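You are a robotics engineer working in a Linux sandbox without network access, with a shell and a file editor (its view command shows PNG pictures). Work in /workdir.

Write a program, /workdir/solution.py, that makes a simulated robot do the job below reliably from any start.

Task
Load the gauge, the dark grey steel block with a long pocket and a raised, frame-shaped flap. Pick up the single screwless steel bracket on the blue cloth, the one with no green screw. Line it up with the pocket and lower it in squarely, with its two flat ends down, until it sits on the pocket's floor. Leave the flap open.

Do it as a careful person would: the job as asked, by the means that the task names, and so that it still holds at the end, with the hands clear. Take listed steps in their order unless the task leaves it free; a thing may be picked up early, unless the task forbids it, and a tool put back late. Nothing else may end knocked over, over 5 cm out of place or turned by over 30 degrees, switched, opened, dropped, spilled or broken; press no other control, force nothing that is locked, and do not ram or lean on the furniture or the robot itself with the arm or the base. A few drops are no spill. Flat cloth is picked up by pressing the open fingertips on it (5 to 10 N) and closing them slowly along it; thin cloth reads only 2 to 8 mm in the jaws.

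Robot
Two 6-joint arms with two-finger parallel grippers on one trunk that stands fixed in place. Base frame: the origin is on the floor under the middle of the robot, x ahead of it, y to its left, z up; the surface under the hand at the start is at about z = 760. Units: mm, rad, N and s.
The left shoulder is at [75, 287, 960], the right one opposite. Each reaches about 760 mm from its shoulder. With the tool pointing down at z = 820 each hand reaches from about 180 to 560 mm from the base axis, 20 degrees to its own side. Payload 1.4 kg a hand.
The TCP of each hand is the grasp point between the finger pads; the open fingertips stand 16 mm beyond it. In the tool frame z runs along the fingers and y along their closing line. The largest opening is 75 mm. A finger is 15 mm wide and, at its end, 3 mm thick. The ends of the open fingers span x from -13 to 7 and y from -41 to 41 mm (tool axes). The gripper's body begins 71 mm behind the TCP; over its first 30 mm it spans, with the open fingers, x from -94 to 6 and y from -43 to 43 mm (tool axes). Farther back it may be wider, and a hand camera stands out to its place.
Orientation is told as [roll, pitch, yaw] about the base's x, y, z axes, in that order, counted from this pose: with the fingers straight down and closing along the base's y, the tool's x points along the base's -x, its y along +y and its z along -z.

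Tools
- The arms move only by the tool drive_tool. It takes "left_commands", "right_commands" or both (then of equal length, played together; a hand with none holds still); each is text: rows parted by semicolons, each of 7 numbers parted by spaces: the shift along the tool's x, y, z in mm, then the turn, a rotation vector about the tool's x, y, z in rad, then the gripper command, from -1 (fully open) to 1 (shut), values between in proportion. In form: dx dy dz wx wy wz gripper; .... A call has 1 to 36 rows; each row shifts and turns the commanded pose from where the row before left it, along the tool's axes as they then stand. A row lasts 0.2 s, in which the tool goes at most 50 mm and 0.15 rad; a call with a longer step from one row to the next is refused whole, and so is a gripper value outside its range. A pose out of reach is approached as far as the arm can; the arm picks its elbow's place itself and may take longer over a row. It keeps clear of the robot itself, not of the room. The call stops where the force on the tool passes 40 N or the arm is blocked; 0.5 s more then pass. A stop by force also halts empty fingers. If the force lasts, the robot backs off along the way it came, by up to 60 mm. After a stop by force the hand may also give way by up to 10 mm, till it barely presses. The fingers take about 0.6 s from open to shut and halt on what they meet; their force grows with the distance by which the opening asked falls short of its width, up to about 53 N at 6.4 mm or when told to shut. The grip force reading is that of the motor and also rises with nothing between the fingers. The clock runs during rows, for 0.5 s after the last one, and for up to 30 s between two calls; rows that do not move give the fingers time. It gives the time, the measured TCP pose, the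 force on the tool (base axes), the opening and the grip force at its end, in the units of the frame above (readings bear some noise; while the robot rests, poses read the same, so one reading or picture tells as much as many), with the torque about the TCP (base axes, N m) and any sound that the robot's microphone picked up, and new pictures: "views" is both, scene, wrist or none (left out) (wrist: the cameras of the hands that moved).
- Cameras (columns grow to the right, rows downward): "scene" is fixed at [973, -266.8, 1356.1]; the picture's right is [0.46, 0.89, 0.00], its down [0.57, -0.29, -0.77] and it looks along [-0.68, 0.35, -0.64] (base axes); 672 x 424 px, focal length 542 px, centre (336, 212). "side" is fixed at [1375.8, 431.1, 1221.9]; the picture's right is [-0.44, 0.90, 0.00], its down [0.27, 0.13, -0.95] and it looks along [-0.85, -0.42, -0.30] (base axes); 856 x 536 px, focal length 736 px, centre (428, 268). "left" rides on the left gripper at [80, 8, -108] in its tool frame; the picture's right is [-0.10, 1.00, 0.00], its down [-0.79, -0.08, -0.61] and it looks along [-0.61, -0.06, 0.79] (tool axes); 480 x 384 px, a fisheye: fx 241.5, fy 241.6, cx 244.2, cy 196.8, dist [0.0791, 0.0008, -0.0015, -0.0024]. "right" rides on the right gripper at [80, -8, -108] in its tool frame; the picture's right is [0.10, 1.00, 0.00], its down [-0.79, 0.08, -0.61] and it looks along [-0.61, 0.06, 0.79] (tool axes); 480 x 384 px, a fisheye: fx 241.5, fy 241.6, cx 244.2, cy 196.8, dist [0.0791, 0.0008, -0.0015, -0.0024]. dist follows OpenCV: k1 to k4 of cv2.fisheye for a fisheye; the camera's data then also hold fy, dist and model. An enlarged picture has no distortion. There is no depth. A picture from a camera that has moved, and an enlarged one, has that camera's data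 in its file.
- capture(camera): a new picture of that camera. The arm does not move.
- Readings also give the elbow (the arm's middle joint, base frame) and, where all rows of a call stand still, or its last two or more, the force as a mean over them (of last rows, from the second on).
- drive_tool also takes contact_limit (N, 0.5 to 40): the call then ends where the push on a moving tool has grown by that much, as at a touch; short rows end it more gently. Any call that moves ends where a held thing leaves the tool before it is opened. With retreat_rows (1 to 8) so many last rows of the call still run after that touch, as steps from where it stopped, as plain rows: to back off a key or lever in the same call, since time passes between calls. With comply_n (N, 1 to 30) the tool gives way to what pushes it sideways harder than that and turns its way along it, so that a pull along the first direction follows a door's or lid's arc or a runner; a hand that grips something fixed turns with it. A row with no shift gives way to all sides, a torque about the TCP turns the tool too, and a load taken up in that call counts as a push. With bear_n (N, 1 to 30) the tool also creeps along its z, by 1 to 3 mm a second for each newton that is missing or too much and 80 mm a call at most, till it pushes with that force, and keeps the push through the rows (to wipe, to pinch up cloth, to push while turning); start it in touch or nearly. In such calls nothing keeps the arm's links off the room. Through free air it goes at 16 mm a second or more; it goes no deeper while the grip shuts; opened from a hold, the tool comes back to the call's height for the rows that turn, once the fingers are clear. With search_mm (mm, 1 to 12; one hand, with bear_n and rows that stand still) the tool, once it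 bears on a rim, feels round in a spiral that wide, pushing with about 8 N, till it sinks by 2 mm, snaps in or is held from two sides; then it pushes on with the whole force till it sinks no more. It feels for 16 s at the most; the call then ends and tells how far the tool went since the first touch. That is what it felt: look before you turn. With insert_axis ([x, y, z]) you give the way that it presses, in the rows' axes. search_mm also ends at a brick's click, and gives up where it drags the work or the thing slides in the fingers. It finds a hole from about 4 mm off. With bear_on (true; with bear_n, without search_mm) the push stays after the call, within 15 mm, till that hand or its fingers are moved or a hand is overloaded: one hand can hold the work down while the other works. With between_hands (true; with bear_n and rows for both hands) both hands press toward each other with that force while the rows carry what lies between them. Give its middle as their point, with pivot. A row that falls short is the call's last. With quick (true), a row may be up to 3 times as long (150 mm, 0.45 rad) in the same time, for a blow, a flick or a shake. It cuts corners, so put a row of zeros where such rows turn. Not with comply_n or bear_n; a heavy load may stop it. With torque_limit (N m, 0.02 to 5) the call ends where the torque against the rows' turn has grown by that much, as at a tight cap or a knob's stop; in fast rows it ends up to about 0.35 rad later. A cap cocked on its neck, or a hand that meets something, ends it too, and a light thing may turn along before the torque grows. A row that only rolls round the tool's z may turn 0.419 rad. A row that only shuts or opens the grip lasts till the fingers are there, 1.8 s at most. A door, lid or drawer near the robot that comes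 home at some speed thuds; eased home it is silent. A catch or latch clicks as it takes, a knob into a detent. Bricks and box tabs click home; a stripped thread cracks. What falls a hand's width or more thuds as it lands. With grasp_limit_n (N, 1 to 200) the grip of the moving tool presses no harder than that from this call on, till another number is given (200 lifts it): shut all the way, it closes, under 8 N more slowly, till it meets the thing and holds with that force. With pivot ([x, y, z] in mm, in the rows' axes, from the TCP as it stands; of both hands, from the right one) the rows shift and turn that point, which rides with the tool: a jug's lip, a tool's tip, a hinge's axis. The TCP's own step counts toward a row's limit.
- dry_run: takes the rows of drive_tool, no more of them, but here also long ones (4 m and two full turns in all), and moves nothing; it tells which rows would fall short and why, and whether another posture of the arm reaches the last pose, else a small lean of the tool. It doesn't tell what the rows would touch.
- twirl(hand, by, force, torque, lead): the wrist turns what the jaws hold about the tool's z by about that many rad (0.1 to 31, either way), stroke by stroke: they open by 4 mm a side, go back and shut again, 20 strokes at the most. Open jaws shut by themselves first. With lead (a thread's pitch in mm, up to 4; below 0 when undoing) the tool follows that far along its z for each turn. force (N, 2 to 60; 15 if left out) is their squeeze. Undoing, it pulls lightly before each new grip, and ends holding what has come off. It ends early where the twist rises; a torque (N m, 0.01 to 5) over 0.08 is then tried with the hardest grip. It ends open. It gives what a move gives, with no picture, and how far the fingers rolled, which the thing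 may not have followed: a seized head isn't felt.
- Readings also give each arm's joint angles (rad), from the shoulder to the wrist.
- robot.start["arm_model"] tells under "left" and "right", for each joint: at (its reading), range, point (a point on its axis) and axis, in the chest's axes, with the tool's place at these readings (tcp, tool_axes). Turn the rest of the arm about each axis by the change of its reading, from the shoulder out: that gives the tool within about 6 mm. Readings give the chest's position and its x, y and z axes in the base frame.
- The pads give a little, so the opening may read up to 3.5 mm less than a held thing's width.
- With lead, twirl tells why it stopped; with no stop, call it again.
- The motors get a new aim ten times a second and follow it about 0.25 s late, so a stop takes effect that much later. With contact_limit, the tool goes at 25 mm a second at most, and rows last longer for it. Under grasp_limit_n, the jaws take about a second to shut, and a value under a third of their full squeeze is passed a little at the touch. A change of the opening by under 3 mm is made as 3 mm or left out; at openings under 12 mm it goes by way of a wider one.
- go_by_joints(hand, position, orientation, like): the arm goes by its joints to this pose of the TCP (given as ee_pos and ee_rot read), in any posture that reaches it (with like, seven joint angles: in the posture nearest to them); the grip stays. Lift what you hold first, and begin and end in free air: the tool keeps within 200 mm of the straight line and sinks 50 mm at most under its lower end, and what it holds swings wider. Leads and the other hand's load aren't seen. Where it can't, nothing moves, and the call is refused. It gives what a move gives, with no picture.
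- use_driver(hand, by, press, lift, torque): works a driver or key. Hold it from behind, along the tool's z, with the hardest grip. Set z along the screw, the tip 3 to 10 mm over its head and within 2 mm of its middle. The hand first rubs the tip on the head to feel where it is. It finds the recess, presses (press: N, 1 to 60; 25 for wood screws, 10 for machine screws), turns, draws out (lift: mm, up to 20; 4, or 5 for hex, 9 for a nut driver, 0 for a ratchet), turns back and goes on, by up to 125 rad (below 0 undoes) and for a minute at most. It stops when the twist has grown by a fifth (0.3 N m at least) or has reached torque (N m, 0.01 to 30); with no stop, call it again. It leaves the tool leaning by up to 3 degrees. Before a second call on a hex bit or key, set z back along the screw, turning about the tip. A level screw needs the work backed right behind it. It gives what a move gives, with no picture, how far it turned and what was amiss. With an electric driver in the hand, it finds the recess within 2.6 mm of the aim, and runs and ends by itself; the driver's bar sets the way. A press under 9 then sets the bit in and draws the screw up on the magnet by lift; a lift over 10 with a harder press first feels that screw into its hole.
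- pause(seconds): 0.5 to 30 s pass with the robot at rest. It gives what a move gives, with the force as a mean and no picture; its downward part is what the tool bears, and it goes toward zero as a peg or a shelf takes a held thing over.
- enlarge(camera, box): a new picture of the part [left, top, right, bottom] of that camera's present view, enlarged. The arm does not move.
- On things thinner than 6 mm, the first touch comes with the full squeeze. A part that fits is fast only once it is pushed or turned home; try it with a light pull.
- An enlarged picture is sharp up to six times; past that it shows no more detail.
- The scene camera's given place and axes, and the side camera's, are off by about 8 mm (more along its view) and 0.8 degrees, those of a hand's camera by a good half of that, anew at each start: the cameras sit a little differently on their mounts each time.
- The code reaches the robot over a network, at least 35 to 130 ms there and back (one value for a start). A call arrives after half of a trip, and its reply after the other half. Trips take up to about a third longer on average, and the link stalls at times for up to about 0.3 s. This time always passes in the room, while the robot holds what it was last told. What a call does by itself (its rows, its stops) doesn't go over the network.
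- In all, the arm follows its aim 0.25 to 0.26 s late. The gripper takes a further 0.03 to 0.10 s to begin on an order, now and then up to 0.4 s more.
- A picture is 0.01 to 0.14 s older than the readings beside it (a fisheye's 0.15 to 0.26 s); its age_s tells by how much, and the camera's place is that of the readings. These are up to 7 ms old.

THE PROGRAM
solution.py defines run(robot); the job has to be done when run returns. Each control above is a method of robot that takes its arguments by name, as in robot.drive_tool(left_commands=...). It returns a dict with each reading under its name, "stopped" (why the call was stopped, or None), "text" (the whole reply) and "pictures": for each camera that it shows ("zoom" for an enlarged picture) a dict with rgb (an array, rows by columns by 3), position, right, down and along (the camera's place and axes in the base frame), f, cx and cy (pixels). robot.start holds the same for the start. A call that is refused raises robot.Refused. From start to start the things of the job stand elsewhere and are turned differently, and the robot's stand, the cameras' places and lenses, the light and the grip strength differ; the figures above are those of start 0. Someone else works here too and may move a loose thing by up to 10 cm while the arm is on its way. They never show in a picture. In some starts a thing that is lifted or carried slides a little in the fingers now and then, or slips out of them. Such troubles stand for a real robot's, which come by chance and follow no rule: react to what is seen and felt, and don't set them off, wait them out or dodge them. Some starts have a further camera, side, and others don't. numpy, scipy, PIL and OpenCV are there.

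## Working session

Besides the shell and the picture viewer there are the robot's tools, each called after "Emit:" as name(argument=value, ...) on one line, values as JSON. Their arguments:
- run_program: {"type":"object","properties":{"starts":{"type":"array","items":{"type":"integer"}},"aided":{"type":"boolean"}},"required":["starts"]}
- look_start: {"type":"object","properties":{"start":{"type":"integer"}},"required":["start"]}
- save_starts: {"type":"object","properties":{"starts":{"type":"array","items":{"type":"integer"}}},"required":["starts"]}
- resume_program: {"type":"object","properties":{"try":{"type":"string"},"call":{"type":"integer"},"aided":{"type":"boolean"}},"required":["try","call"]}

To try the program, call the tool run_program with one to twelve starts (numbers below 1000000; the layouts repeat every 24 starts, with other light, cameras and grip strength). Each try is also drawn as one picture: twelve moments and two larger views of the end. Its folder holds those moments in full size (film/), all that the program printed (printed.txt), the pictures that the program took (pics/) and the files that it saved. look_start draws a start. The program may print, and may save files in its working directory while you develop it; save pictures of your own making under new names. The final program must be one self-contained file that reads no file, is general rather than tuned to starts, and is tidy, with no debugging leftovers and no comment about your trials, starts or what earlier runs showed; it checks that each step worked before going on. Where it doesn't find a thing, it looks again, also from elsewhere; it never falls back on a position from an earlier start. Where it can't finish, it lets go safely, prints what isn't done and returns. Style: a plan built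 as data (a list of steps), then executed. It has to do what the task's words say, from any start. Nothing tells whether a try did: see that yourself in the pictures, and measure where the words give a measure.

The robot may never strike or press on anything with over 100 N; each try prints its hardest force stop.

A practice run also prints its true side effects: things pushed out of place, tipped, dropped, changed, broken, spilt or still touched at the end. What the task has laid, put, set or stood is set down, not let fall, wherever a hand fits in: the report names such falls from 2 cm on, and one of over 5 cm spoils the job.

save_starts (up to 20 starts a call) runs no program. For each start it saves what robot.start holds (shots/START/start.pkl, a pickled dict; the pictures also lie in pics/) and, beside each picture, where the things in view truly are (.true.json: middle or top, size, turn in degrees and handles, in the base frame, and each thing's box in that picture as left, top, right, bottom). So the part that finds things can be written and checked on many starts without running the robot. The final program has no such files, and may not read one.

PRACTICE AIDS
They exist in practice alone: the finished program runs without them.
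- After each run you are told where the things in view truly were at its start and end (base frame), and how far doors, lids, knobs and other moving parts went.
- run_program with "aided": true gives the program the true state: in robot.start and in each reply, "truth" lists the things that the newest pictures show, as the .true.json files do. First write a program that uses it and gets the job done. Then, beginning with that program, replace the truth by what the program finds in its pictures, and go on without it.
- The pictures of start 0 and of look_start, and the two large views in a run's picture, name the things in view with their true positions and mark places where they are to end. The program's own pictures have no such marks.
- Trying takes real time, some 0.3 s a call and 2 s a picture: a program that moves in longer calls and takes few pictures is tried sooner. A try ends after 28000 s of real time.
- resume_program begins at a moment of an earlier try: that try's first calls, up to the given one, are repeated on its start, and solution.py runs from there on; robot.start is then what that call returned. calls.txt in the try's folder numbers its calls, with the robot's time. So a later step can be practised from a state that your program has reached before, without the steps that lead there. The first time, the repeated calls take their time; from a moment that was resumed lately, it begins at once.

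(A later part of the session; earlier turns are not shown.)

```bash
        lengthwise = abs(grip_frame[0, 1]) > 0.7
        self.end = 1 if outward[0] > 0 else -1
        self.side = 1 if lengthwise else -1

    def lengths(self, bracket):
        bracket = bracket @ self.flip
        x, y = self.end * BRACKET_HALF[0], self.side * BRACKET_HALF[1]
        first, second, third = apply(bracket, [(x, y, 0), (-x, y, 0), (x, -y, 0)])
        return np.array([POCKET_HALF[0] - self.end * first[0], POCKET_HALF[1] - self.side * first[1],
                         POCKET_HALF[1] - self.side * second[1], first[2], second[2], third[2] - first[2]])

    def frame(self, lengths):
        """The bracket's frame in the gauge's that has these six lengths."""
        to_end, first_gap, second_gap, first_z, second_z, rise = lengths
        length, width = BRACKET_HALF
        corner = shift(self.end * (POCKET_HALF[0] - to_end), self.side * (POCKET_HALF[1] - first_gap), first_z)
        attitude = (turn(z=self.end * self.side * (second_gap - first_gap) / (2 * length))
                    @ turn(y=self.end * (second_z - first_z) / (2 * length)) @ turn(-self.side * rise / (2 * width)))
        return corner @ attitude @ shift(-self.end * length, -self.side * width) @ self.flip


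def is_seated(bracket):
    """Whether the bracket (in the gauge's frame) has both flat ends on the pocket's floor."""
    corners = apply(bracket, box((-50, 50), (-15, 15), (0,)))
    return norm(bracket[:2, 3]) < 2.5 and np.all(np.abs(corners[:, 2] + POCKET_DEPTH) < 2.0)


# ----------------------------------------------------------------------------
# The steps
# ----------------------------------------------------------------------------

def pick_up(job, hand, grip):
    job.park(but=hand)
    hand.opening = FULL_OPENING
    job.travel(hand, shift(z=LOOK_HEIGHT) @ job.bracket @ grip.frame)
    if not hand.calibrated:
        hand.calibrate()
    gauge = hand.sight(GAUGE, job.gauge, 35) if norm(gap(job.gauge, job.bracket)[:2]) < 230 else None
    job.gauge = job.gauge if gauge is None else gauge
    for height, margin in ((50, 40), (20, 15), (0, 12)):
        bracket = hand.sight(BRACKET, job.bracket, margin)
        if bracket is None:
            raise Setback("the bracket is not where it was")
        turned = abs(wrapped(yaw_of(bracket) - yaw_of(job.bracket)))
        job.bracket = bracket
        if turned > 0.5 or pick_merits(hand, [grip], bracket, job.gauge, strict=False)[0] == -np.inf:
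            raise Setback("the bracket needs another grip")
        goal = shift(z=height) @ bracket @ grip.frame
        hand.opening = grip.opening
        hand.move([shift(z=0.7 * (hand.tool() - goal)[2, 3]) @ goal, shift(z=2) @ goal], 10.0)
        hand.settle(goal, 1.2 + height / 20)

    load = hand.between_jaws(inv(hand.tool()) @ job.bracket)
    if load is None or norm((grip.frame @ load)[:3, 3]) > 8:
        raise Setback("the bracket is not between the fingers")
    hand.settle(hand.tool() @ load @ grip.frame)
    hand.grip = grip
    hand.set_opening(0.0, grasp_limit_n=grip.force)
    if not hand.holds():
        raise Setback("the fingers did not close on the bracket")
    hand.load = inv(grip.frame)
    lifted = shift(z=CARRY_HEIGHT) @ hand.tool()
    hand.move([lifted], 8.0)
    check_hold(hand)


def check_hold(hand):
    load = hand.between_jaws(hand.load) if hand.holds() else None
    if load is None:
        raise Setback("the bracket has shifted in the fingers")
    hand.load = load


def set_down(job, hand, spot):
    job.travel(hand, shift(z=CARRY_HEIGHT) @ spot @ inv(hand.load))
    check_hold(hand)
    hand.move([shift(z=14) @ spot @ inv(hand.load)], 6.0)
    heights = [hand.read()[2, 3]]
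    while len(heights) < 4 or heights[-4] - heights[-1] > 2.0 or (hand.tool() @ hand.load)[2, 3] > TABLE_Z + 10:
        if len(heights) > 16:
            raise Setback("the bracket did not come down on the cloth")
        hand.drive([shift(z=-3) @ hand.aim], 3.0)
        heights.append(hand.read()[2, 3])
    job.bracket = spot
    release(hand)
    hand.move([shift(z=LOOK_HEIGHT) @ hand.tool()], 10.0)


def release(hand):
    """Takes the strain off the arm, so that it doesn't spring aside, and opens the fingers."""
    hand.drive([hand.read()], 4.0)
    hand.load = None
    hand.set_opening(min(FULL_OPENING, hand.grip.width + 14))
    hand.grip = None


def line_up(job, hand, entry):
    """Brings the bracket over the pocket, from the side that is free of the flap."""
    height = CARRY_HEIGHT - RIM_HEIGHT
    waits = np.array([job.gauge @ shift(x, -60, height + 5) @ entry.flip @ inv(hand.load) for x in (0, -40, 40)])
    job.travel(hand, waits[np.argmax(np.minimum(hand.arm.ease(waits), 0.15))])
    check_hold(hand)
    job.sight_gauge(hand, 35)
    hand.move([job.gauge @ shift(0, -20, height) @ entry.flip @ inv(hand.load)], 8.0)
    hand.feel_play()
    job.sight_gauge(hand, 12)


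def lower_in(job, hand, entry):
    for _ in range(5):
        hand.move([job.gauge @ shift(0, -3, 8) @ entry.frame(STAGES[0].aim) @ inv(hand.load)], 4.0)
        if feel_way_in(job, hand, entry):
            return
        hand.drive([hand.read(), shift(z=16) @ hand.read()], 4.0)
    job.regrip = True
    raise Setback("the bracket would not enter the pocket")


def feel_way_in(job, hand, entry):
    """Steers the bracket through the stages by sight; false if it sticks or jumps out again."""
    stage, rounds = 0, 0
    while rounds < (12 if stage == 0 else 7):
        bracket = job.measure(hand, inv(job.gauge) @ hand.tool() @ hand.load)
        lengths = entry.lengths(bracket)
        reached = max((k + 1 for k, each in enumerate(STAGES) if np.all(lengths < each.done)), default=0)
        if reached == len(STAGES):
            return True
        over_rim = lengths[:2].min() < (0.9 if lengths[3] > 0.8 else -0.2)
        if stage > 1 and lengths[3] > 0 or over_rim and abs(lengths[3]) < 0.5:
            return False
        if reached > stage and (reached > 1 or not over_rim):
            stage, rounds = reached, 0
        aim = STAGES[0 if stage == 1 and over_rim else stage].aim
        change = aim - lengths
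        change[3:5] -= min(0.0, change[3:5].mean() + 4.0)
        goal = job.gauge @ entry.frame(lengths + 0.85 * change) @ inv(hand.load)
        hand.creep(gap(hand.tool(), goal))
        rounds += 1
    return False


def let_go(job, hand):
    job.bracket, job.on_gauge = hand.tool() @ hand.load, True
    release(hand)
    tool, away = hand.tool(), -job.gauge[:3, 1]
    hand.move([shift(z=22) @ tool, shift(*12 * away + [0, 0, 50]) @ tool], 5.0)


def inspect(job, hand):
    bracket = job.measure(hand, inv(job.gauge) @ job.bracket)
    job.bracket = job.gauge @ bracket
    if not is_seated(bracket):
        raise Setback("the bracket does not sit on the pocket's floor")
    job.done = True


def withdraw(job, hand):
    hand.move([shift(z=LOOK_HEIGHT) @ hand.tool()], 15.0)
    job.park()


# ----------------------------------------------------------------------------
# The plan
# ----------------------------------------------------------------------------

Step = namedtuple("Step", "words action arguments")


def ease_merit(ease, least):
    return np.where(ease > least, np.log(np.clip(ease, 0.01, 0.3) / 0.3), -np.inf)


def pick_merits(hand, grips, brackets, gauge, strict=True):
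    """How well the hand can take the bracket (one frame, or one for each grip) by each grip."""
    tools = brackets @ np.array([grip.frame for grip in grips])
    ease = np.minimum(hand.arm.ease(tools), hand.arm.ease(shift(z=LOOK_HEIGHT) @ tools) + 0.05)
    merits = ease_merit(ease, 0.06 if strict else 0.02) - [grip.cost for grip in grips]
    openings = np.array([grip.opening for grip in grips])
    for opening in set(openings):
        index = np.flatnonzero(np.isfinite(merits) & (openings == opening))
        room = np.min([clearance(shift(z=z) @ tools[index], opening, gauge) for z in (0, 30, 60)], axis=0)
        merits[index] += np.where(room > (5 if strict else 3), np.minimum(room - 20, 0) / 10, -np.inf)
    return merits


def best_entry(hand, grip_frame, width, gauge):
    """The merit of seating the bracket in this hold, and the better way round to do it."""
    options = []
    for flip in (0, 1):
        entry = Entry(hand.arm, gauge, grip_frame, flip)
        brackets = np.array([shift(z=-POCKET_DEPTH) @ entry.flip, entry.frame(STAGES[0].aim),
                             shift(0, -20, 25) @ entry.flip])
        tools = gauge @ brackets @ grip_frame
        room = clearance(tools, min(FULL_OPENING, width + 14), gauge).min()
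        behind_flap = (brackets[0] @ grip_frame @ hand.mount)[1, 3] > 30
        merit = ease_merit(hand.arm.ease(tools).min(), 0.04) + min(room - 5, 0) / 5
        options.append((-np.inf if room < 1 or behind_flap else merit, entry))
    return max(options, key=lambda option: option[0])


def free_spots(job):
    """Frames on bare cloth, away from the gauge, where the bracket could be set down."""
    view, cell = job.view("scene"), 5.0
    xs, ys = (np.arange(low, high, cell) for low, high in WORK_AREA)
    x, y = np.meshgrid(xs, ys)
    taken = table_map(view, view.place, xs, ys)
    taken[np.hypot(x - job.bracket[0, 3], y - job.bracket[1, 3]) < 90] = 0
    taken = cv2.blur(taken, (33, 33), borderType=cv2.BORDER_REPLICATE)
    apart = np.hypot(x - job.gauge[0, 3], y - job.gauge[1, 3])
    spots, costs = [], []
    for row, column in product(range(0, len(ys), 8), range(0, len(xs), 8)):
        if 180 < apart[row, column] < 380 and 370 < xs[column] < 600:
            for yaw in np.arange(0, 360, 20) * DEG:
                spots.append(shift(xs[column], ys[row], TABLE_Z) @ turn(z=yaw))
                way = gap(job.bracket, spots[-1])
                costs.append(30 * taken[row, column] + (apart[row, column] + norm(way[:2])) / 800 + abs(way[5]) / 20)
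    return np.array(spots), np.array(costs)


def make_plan(job):
    """The steps from the present state on; the bracket changes hands or grips on the cloth if need be."""
    holder = job.holder()
    if holder:
        job.bracket = holder.tool() @ holder.load
        holds = [(0.0, holder, holder.grip._replace(frame=inv(holder.load)))]
    else:
        holds = [(merit, hand, grip) for hand in job.hands.values()
                 for merit, grip in zip(pick_merits(hand, GRIPS, job.bracket, job.gauge), GRIPS) if merit > -np.inf]
    seatings = []
    for hand, grip in product(job.hands.values(), SEATING_GRIPS):
        merit, entry = best_entry(hand, grip.frame, grip.width, job.gauge)
        seatings.append((merit - grip.cost - 1.2, hand, grip, entry, True))
    for pick_merit, hand, grip in holds:
        if grip.cost < 0.75 and not job.regrip:
            merit, entry = best_entry(hand, grip.frame, grip.width, job.gauge)
            seatings.append((merit + pick_merit, hand, grip, entry, False))
    merit, hand, grip, entry, relayed = max(seatings, key=lambda seating: seating[0])
    if not holds or merit == -np.inf:
        raise Setback(f"the {'pocket' if holds else 'bracket'} is out of reach")

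    plan = []
    if relayed:
        _, giver, first_grip = max(holds, key=lambda hold: hold[0])
        spots, costs = free_spots(job)
        merits = sum(pick_merits(who, [how] * len(spots), spots, job.gauge)
                     for who, how in ((giver, first_grip), (hand, grip))) - costs
        if merits.max() == -np.inf:
            raise Setback("there is no room to change the grip")
        if not holder:
            plan.append(Step("pick up the bracket", pick_up, (giver, first_grip)))
        plan.append(Step("set it down for a better grip", set_down, (giver, spots[merits.argmax()])))
    if relayed or not holder:
        plan.append(Step("pick up the bracket", pick_up, (hand, grip)))
    job.regrip = False
    return plan + [Step("line it up with the pocket", line_up, (hand, entry)),
                   Step("lower it to the pocket's floor", lower_in, (hand, entry)),
                   Step("let go of it", let_go, (hand,)),
                   Step("see that it sits", inspect, (hand,)),
                   Step("take the hands clear", withdraw, (hand,))]


def recover(job):
    """Brings the hands back into free air after a setback."""
    for hand in job.hands.values():
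        if hand.grip is not None and not hand.holds():
            hand.load = None
            release(hand)
        lowest = TABLE_Z + (LOOK_HEIGHT + 25 if hand.load is None else CARRY_HEIGHT + 20)
        rise = lowest - hand.tool()[2, 3]
        if rise > 5:
            hand.move([hand.tool(), shift(z=rise) @ hand.tool()], 8.0)


def run(robot):
    job = Job(robot)
    trouble = None
    for _ in range(4):
        doing = "find the gauge and the bracket"
        try:
            if trouble:
                recover(job)
            job.survey()
            for doing, action, arguments in make_plan(job):
                action(job, *arguments)
            return
        except (Setback, robot.Refused) as error:
            trouble = f"could not {doing}: {error}"
            print(trouble)


EOF
cat > parts/dev2.py <<'EOF'
def _wrap(name,post=None):
    f=globals()[name]
    def g(*a,**k):
        t=time.process_time();log(R.n,'>>',name)
        r=f(*a,**k)
        if post: post(r,*a)
        log(R.n,'<<',name,'cpu %.1f'%(time.process_time()-t),truth());return r
    globals()[name]=g
def truth():
    b=R.truth.get('screwless')
    return (b['centre'],b['yaw'],b['tilt'],b['foot_top_z']) if b else ''
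def desc(a):
    if isinstance(a,Hand): return a.side
    if isinstance(a,Grip): return 'grip w%.0f %s cost %.2f'%(a.width,deg6(as_vector(a.frame)).round(),a.cost)
    if isinstance(a,Entry): return 'entry %d %d'%(a.end,a.side)
    if isinstance(a,np.ndarray): return str(six(a).round())
    return str(a)
_wrap('make_plan',lambda r,job:[log('   ',s.words,[desc(a) for a in s.arguments]) for s in r[:-4]]+[log('    G',six(job.gauge),'B',six(job.bracket))])
for _n in('pick_up','set_down','line_up','lower_in','feel_way_in','let_go','inspect','recover'): _wrap(_n)
def _wm(cls,name,post):
    f=getattr(cls,name)
    def g(*a,**k):
        r=f(*a,**k);post(r,*a);return r
    setattr(cls,name,g)
def sh(): return ' '.join('%s%.2f'%(k,v[1]) for k,v in FITS.get(R.n,{}).items())
_wm(Hand,'sight',lambda r,h,m,*a:log(R.n,'sight',h.side,sh(),None if r is None else six(r),'bias',deg6(h.bias)[2:5]))
_wm(Hand,'between_jaws',lambda r,h,e:log(R.n,'jaws',sh(),None if r is None else six(inv(e)@r),h.value('gripper_width')))
_wm(Hand,'calibrate',lambda r,h:log(R.n,'cal',sh(),six(h.mount)))
_wm(Hand,'feel_play',lambda r,h:log(R.n,'play',np.array(h.play)*1e3))
_wm(Job,'find_from_afar',lambda r,j,m:log(R.n,'afar',sh(),None if r is None else six(r)))
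_wm(Job,'find_by_hand',lambda r,j,h,m:log(R.n,'byhand',h.side,sh(),None if r is None else six(r)))
LAST={}
def _m(r,j,h,e):
    LAST['t']='F %s'%(j.gauge[:3,:3].T@h.value('force')).round(1)
    if h.load is None: log(R.n,'measure',sh(),six(r))
_wm(Job,'measure',_m)
_wm(Entry,'lengths',lambda r,e,b:log(R.n,' L',sh(),r.round(1),max((k+1 for k,s in enumerate(STAGES) if np.all(r<s.done)),default=0),LAST.get('t'),truth()[3] if truth() else ''))
_run=run
def run(robot):
    global R
    R=Spy(robot);R.Refused=robot.Refused
    try: _run(R)
    finally: dump()
EOF
cat > mk.sh <<'EOF'
#!/bin/sh
cd /workdir
if [ "$1" = final ]; then cat parts/p[0-9]*.py | sed -e :a -e '/^\n*$/{$d;N;ba' -e '}' > solution.py; else cat parts/p[0-9]*.py parts/dev1.py parts/dev2.py $1 > solution.py; fi
python3 -m py_compile solution.py && wc -l solution.py
EOF
chmod +x mk.sh; ./mk.sh
cat > t11.py <<'EOF'
from lib2 import *
class Rb:
    def __init__(s,d): s.start=d
    def capture(s,camera): return s.start
def desc(a):
    if isinstance(a,Hand): return a.side[0]
    if isinstance(a,Grip): return 'w%.0f %s c%.2f'%(a.width,(as_vector(a.frame)*[1,1,1,57.3,57.3,57.3]).round()[[0,3,4,5]].astype(int),a.cost)
    if isinstance(a,Entry): return 'e%d %d'%(a.end,a.side)
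    return str(np.r_[a[:2,3],yaw_of(a)/DEG].round().astype(int))
for s in range(24):
    d,B,G=load(s);j=Job(Rb(d));j.gauge=G;j.bracket=B;t=time.time()
    try: p=make_plan(j)
    except Setback as e: print(s,e);continue
    o=[]
    for st in p[:-4]:
        h=st.arguments[0];o.append(' '.join(map(desc,st.arguments)))
        if st.action is pick_up:
            g=st.arguments[1];o[-1]+=' ease %.2f'%h.arm.ease(B@g.frame)[0];T=shift(z=32)@B@g.frame;h.tool=lambda T=T:T;h.load=inv(g.frame);h.opening=0;h.value=lambda n,g=g:g.width
        else:
            if st.action is set_down: B=st.arguments[1];goal=shift(z=32)@B@g.frame
            else:
                e=st.arguments[1];w=np.array([G@shift(x,-60,22)@e.flip@g.frame for x in(0,-40,40)]);goal=w[np.argmax(np.minimum(h.arm.ease(w),.15))]
                o[-1]+=' ease %.2f %.2f room %.1f'%(h.arm.ease(G@e.frame(STAGES[0].aim)@g.frame)[0],h.arm.ease(goal)[0],clearance(G@shift(z=-6)@e.flip@g.frame,min(75,g.width+14),G)[0])
            r=route(h,goal,G);o[-1]+=' NOROUTE' if r is None else ' n%d z%.0f'%(len(r),r[:,2,3].max())
    print(s,'%.1fs'%(time.time()-t),' | '.join(o))
EOF
python3 t11.py | sed 's/  */ /g'
```

```text
1357 solution.py
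0 1.6s l w67 [ 0 0 -48 -90] c0.65 ease 0.37 | l e1 1 ease 0.22 0.73 room 8.7 n12 z818
1 2.0s r w67 [ 0 0 -48 -90] c0.65 ease 0.70 | r e-1 1 ease 0.36 0.88 room 8.7 n14 z818
2 2.0s l w67 [ 0 0 -44 90] c0.60 ease 0.46 | l [390 -40 -60] n11 z814 | r w12 [-16 0 -12 0] c0.00 ease 0.32 | r e-1 -1 ease 0.46 0.26 room 1.9 n15 z825
3 2.1s l w67 [ 0 0 -48 90] c0.65 ease 0.77 | l [430 0 -60] n10 z813 | r w12 [-12 0 -12 180] c0.00 ease 0.36 | r e1 -1 ease 0.52 0.43 room 1.9 n39 z825
4 2.2s l w12 [-16 0 -12 0] c0.00 ease 0.72 | l [390 40 -20] n10 z820 | r w12 [-17 0 -20 0] c0.16 ease 0.52 | r e-1 -1 ease 0.08 -1.00 room 1.6 n15 z825
5 2.0s l w12 [-13 0 -8 180] c0.08 ease 0.60 | l e1 -1 ease 0.26 0.22 room 1.7 n46 z825
6 3.3s l w67 [ 0 0 0 -90] c0.35 ease 0.36 | l [390 160 -40] NOROUTE | r w67 [ 0 0 -32 90] c0.45 ease 0.44 | r e1 1 ease 0.42 0.45 room 9.0 n41 z820
7 2.1s l w12 [-16 0 -16 0] c0.08 ease 0.61 | l e1 -1 ease 0.28 0.32 room 1.8 n25 z825
8 2.4s r w12 [-16 0 -12 0] c0.00 ease 0.46 | r e1 -1 ease 0.70 0.58 room 1.7 n46 z825
9 2.5s l w12 [ -8 0 -48 180] c0.72 ease 0.35 | l [390 0 120] n16 z818 | r w12 [-16 0 -12 0] c0.00 ease 0.59 | r e-1 -1 ease 0.45 0.19 room 1.9 NOROUTE
10 1.9s l w67 [ 0 0 -40 90] c0.55 ease 0.43 | l e-1 1 ease 0.37 0.85 room 9.5 n9 z819
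11 1.8s l w12 [ -8 0 -48 180] c0.72 ease 0.26 | l [ 390 0 -140] n14 z818 | r w67 [ 0 0 -32 90] c0.45 ease 0.29 | r e-1 1 ease 0.87 0.96 room 9.0 n13 z820
12 1.8s r w67 [ 0 0 -36 90] c0.50 ease 0.46 | r e1 1 ease 0.63 0.87 room 9.9 n31 z819
13 2.0s l w67 [ 0 0 -36 -90] c0.50 ease 0.66 | l e-1 1 ease 0.34 0.79 room 9.9 n10 z819
14 2.1s l w12 [ 31 0 -48 -168] c2.32 ease 0.19 | l [390 0 40] n15 z818 | r w67 [ 0 0 -48 90] c0.65 ease 0.20 | r e-1 1 ease 0.11 0.53 room 8.7 n31 z818
15 1.6s l w67 [ 0 0 -32 -90] c0.45 ease 1.10 | l e1 1 ease 0.41 0.90 room 9.0 n12 z820
16 2.4s r w67 [ 0 0 -40 90] c0.55 ease 0.42 | r e1 1 ease 0.66 0.39 room 9.5 NOROUTE
17 1.7s r w12 [-11 0 -24 180] c0.24 ease 0.34 | r e1 -1 ease 0.79 0.92 room 1.5 n19 z825
18 1.8s l w12 [-17 0 -20 0] c0.16 ease 1.04 | l e1 -1 ease 0.25 0.31 room 1.8 n22 z825
19 1.8s l w67 [ 0 0 -32 -90] c0.45 ease 1.01 | l e1 1 ease 0.40 0.58 room 9.0 n20 z820
20 2.1s l w12 [-19 0 -40 0] c0.56 ease 0.40 | l [510 40 -40] n6 z818 | r w67 [ 0 0 -32 90] c0.45 ease 0.43 | r e1 1 ease 0.37 0.86 room 9.0 n22 z820
21 1.7s r w67 [ 0 0 -44 90] c0.60 ease 0.46 | r e1 1 ease 1.03 0.67 room 9.2 n24 z819
22 1.8s r w67 [ 0 0 -32 -90] c0.45 ease 0.44 | r e1 1 ease 0.91 0.65 room 9.0 n29 z820
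23 2.7s r w12 [-16 0 -12 0] c0.00 ease 0.63 | r e-1 -1 ease 0.59 0.43 room 1.9 n25 z915
```

Emit:
run_program(starts=[18,15,1], aided=true)

```text
start 18: the program ran to its end; ended at 896 s after 696 calls; force stops 0; side effects: reject is still touched; picture: runs/012_start18/film.png
truly, at the start (base frame, mm): screwless steel bracket middle [429.0, 103.0, 770.0], turned 9.0 degrees; pocket of the gauge top [460.0, -71.0, 769.0], turned -57.0 degrees; flap of the gauge middle [489.0, -53.0, 821.0], turned to 100.0 degrees (shut 0.0, open 100.0); steel pocket gauge middle [457.0, -73.0, 772.0], turned -57.0 degrees; brown liner paper middle [420.0, 350.0, 760.0], its own corners [[557.0, 189.0, 760.0], [533.0, 528.0, 760.0], [283.0, 511.0, 760.0], [307.0, 172.0, 760.0]], 100% lying open
truly, at the end (base frame, mm): screwless steel bracket middle [457.0, -75.0, 794.0], turned -56.0 degrees; pocket of the gauge top [460.0, -71.0, 769.0], turned -57.0 degrees; steel pocket gauge middle [457.0, -73.0, 772.0], turned -57.0 degrees; flap of the gauge middle [489.0, -53.0, 821.0], turned to 100.0 degrees (shut 0.0, open 100.0); brown liner paper middle [420.0, 350.0, 760.0], its own corners [[557.0, 189.0, 760.0], [533.0, 528.0, 760.0], [283.0, 511.0, 760.0], [307.0, 172.0, 760.0]], 100% lying open
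truly, parts that move: flap of the gauge turns from 0 (shut) to 100 (open) degrees: 100 at the start, 100 to 100 on the way, 100 at the end
could not lower it to the pocket's floor: the left hand is at the end of its reach
could not lower it to the pocket's floor: the bracket would not enter the pocket
could not lower it to the pocket's floor: the bracket would not enter the pocket
could not lower it to the pocket's floor: the bracket would not enter the pocket

start 15: the program ran to its end; ended at 149 s after 117 calls; force stops 0; side effects: none; picture: runs/012_start15/film.png
truly, at the start (base frame, mm): screwless steel bracket middle [430.0, 90.0, 770.0], turned 19.0 degrees; pocket of the gauge top [396.0, -121.0, 769.0], turned -122.0 degrees; flap of the gauge middle [425.0, -139.0, 821.0], turned to 100.0 degrees (shut 0.0, open 100.0); steel pocket gauge middle [393.0, -119.0, 772.0], turned -122.0 degrees; brown liner paper middle [420.0, 400.0, 760.0], its own corners [[557.0, 239.0, 760.0], [533.0, 578.0, 760.0], [283.0, 561.0, 760.0], [307.0, 222.0, 760.0]], 100% lying open
truly, at the end (base frame, mm): screwless steel bracket middle [396.0, -121.0, 780.0], turned 58.0 degrees; pocket of the gauge top [396.0, -121.0, 769.0], turned -122.0 degrees; brown liner paper middle [420.0, 400.0, 760.0], its own corners [[557.0, 239.0, 760.0], [533.0, 578.0, 760.0], [283.0, 561.0, 760.0], [307.0, 222.0, 760.0]], 100% lying open; flap of the gauge middle [425.0, -139.0, 821.0], turned to 100.0 degrees (shut 0.0, open 100.0); steel pocket gauge middle [393.0, -119.0, 772.0], turned -122.0 degrees; cream rag middle [540.0, -543.0, 777.0], its own corners [[533.0, -566.0, 761.0], [449.0, -557.0, 779.0], [533.0, -414.0, 761.0], [624.0,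 -553.0, 761.0]], 35% lying open
truly, parts that move: flap of the gauge turns from 0 (shut) to 100 (open) degrees: 100 at the start, 100 to 100 on the way, 100 at the end
could not pick up the bracket: the bracket is not where it was
could not line it up with the pocket: the gauge is not where it was
could not line it up with the pocket: the gauge is not where it was

start 1: the program ran to its end; ended at 57 s after 39 calls; force stops 0; side effects: reject is still touched; picture: runs/012_start1/film.png
truly, at the start (base frame, mm): screwless steel bracket middle [426.0, 110.0, 770.0], turned 98.0 degrees; pocket of the gauge top [638.0, -71.0, 769.0], turned -69.0 degrees; brown liner paper middle [420.0, 450.0, 760.0], its own corners [[557.0, 289.0, 760.0], [533.0, 628.0, 760.0], [283.0, 611.0, 760.0], [307.0, 272.0, 760.0]], 100% lying open; steel pocket gauge middle [634.0, -72.0, 772.0], turned -69.0 degrees; flap of the gauge middle [670.0, -59.0, 821.0], turned to 100.0 degrees (shut 0.0, open 100.0)
truly, at the end (base frame, mm): screwless steel bracket middle [585.0, -98.0, 809.0], turned 110.0 degrees; pocket of the gauge top [638.0, -71.0, 769.0], turned -69.0 degrees; steel pocket gauge middle [634.0, -72.0, 772.0], turned -69.0 degrees; flap of the gauge middle [670.0, -59.0, 821.0], turned to 100.0 degrees (shut 0.0, open 100.0); brown liner paper middle [420.0, 450.0, 760.0], its own corners [[557.0, 289.0, 760.0], [533.0, 628.0, 760.0], [283.0, 611.0, 760.0], [307.0, 272.0, 760.0]], 100% lying open; cream rag middle [540.0, -493.0, 777.0], its own corners [[533.0, -516.0, 761.0], [449.0, -507.0, 779.0], [533.0, -364.0, 761.0], [624.0, -503.0, 761.0]], 35% lying open
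truly, parts that move: flap of the gauge turns from 0 (shut) to 100 (open) degrees: 100 at the start, 100 to 100 on the way, 100 at the end
could not line it up with the pocket: the gauge is not where it was
could not line it up with the pocket: the gauge is not where it was
could not line it up with the pocket: the gauge is not where it was
could not line it up with the pocket: the gauge is not where it was
```

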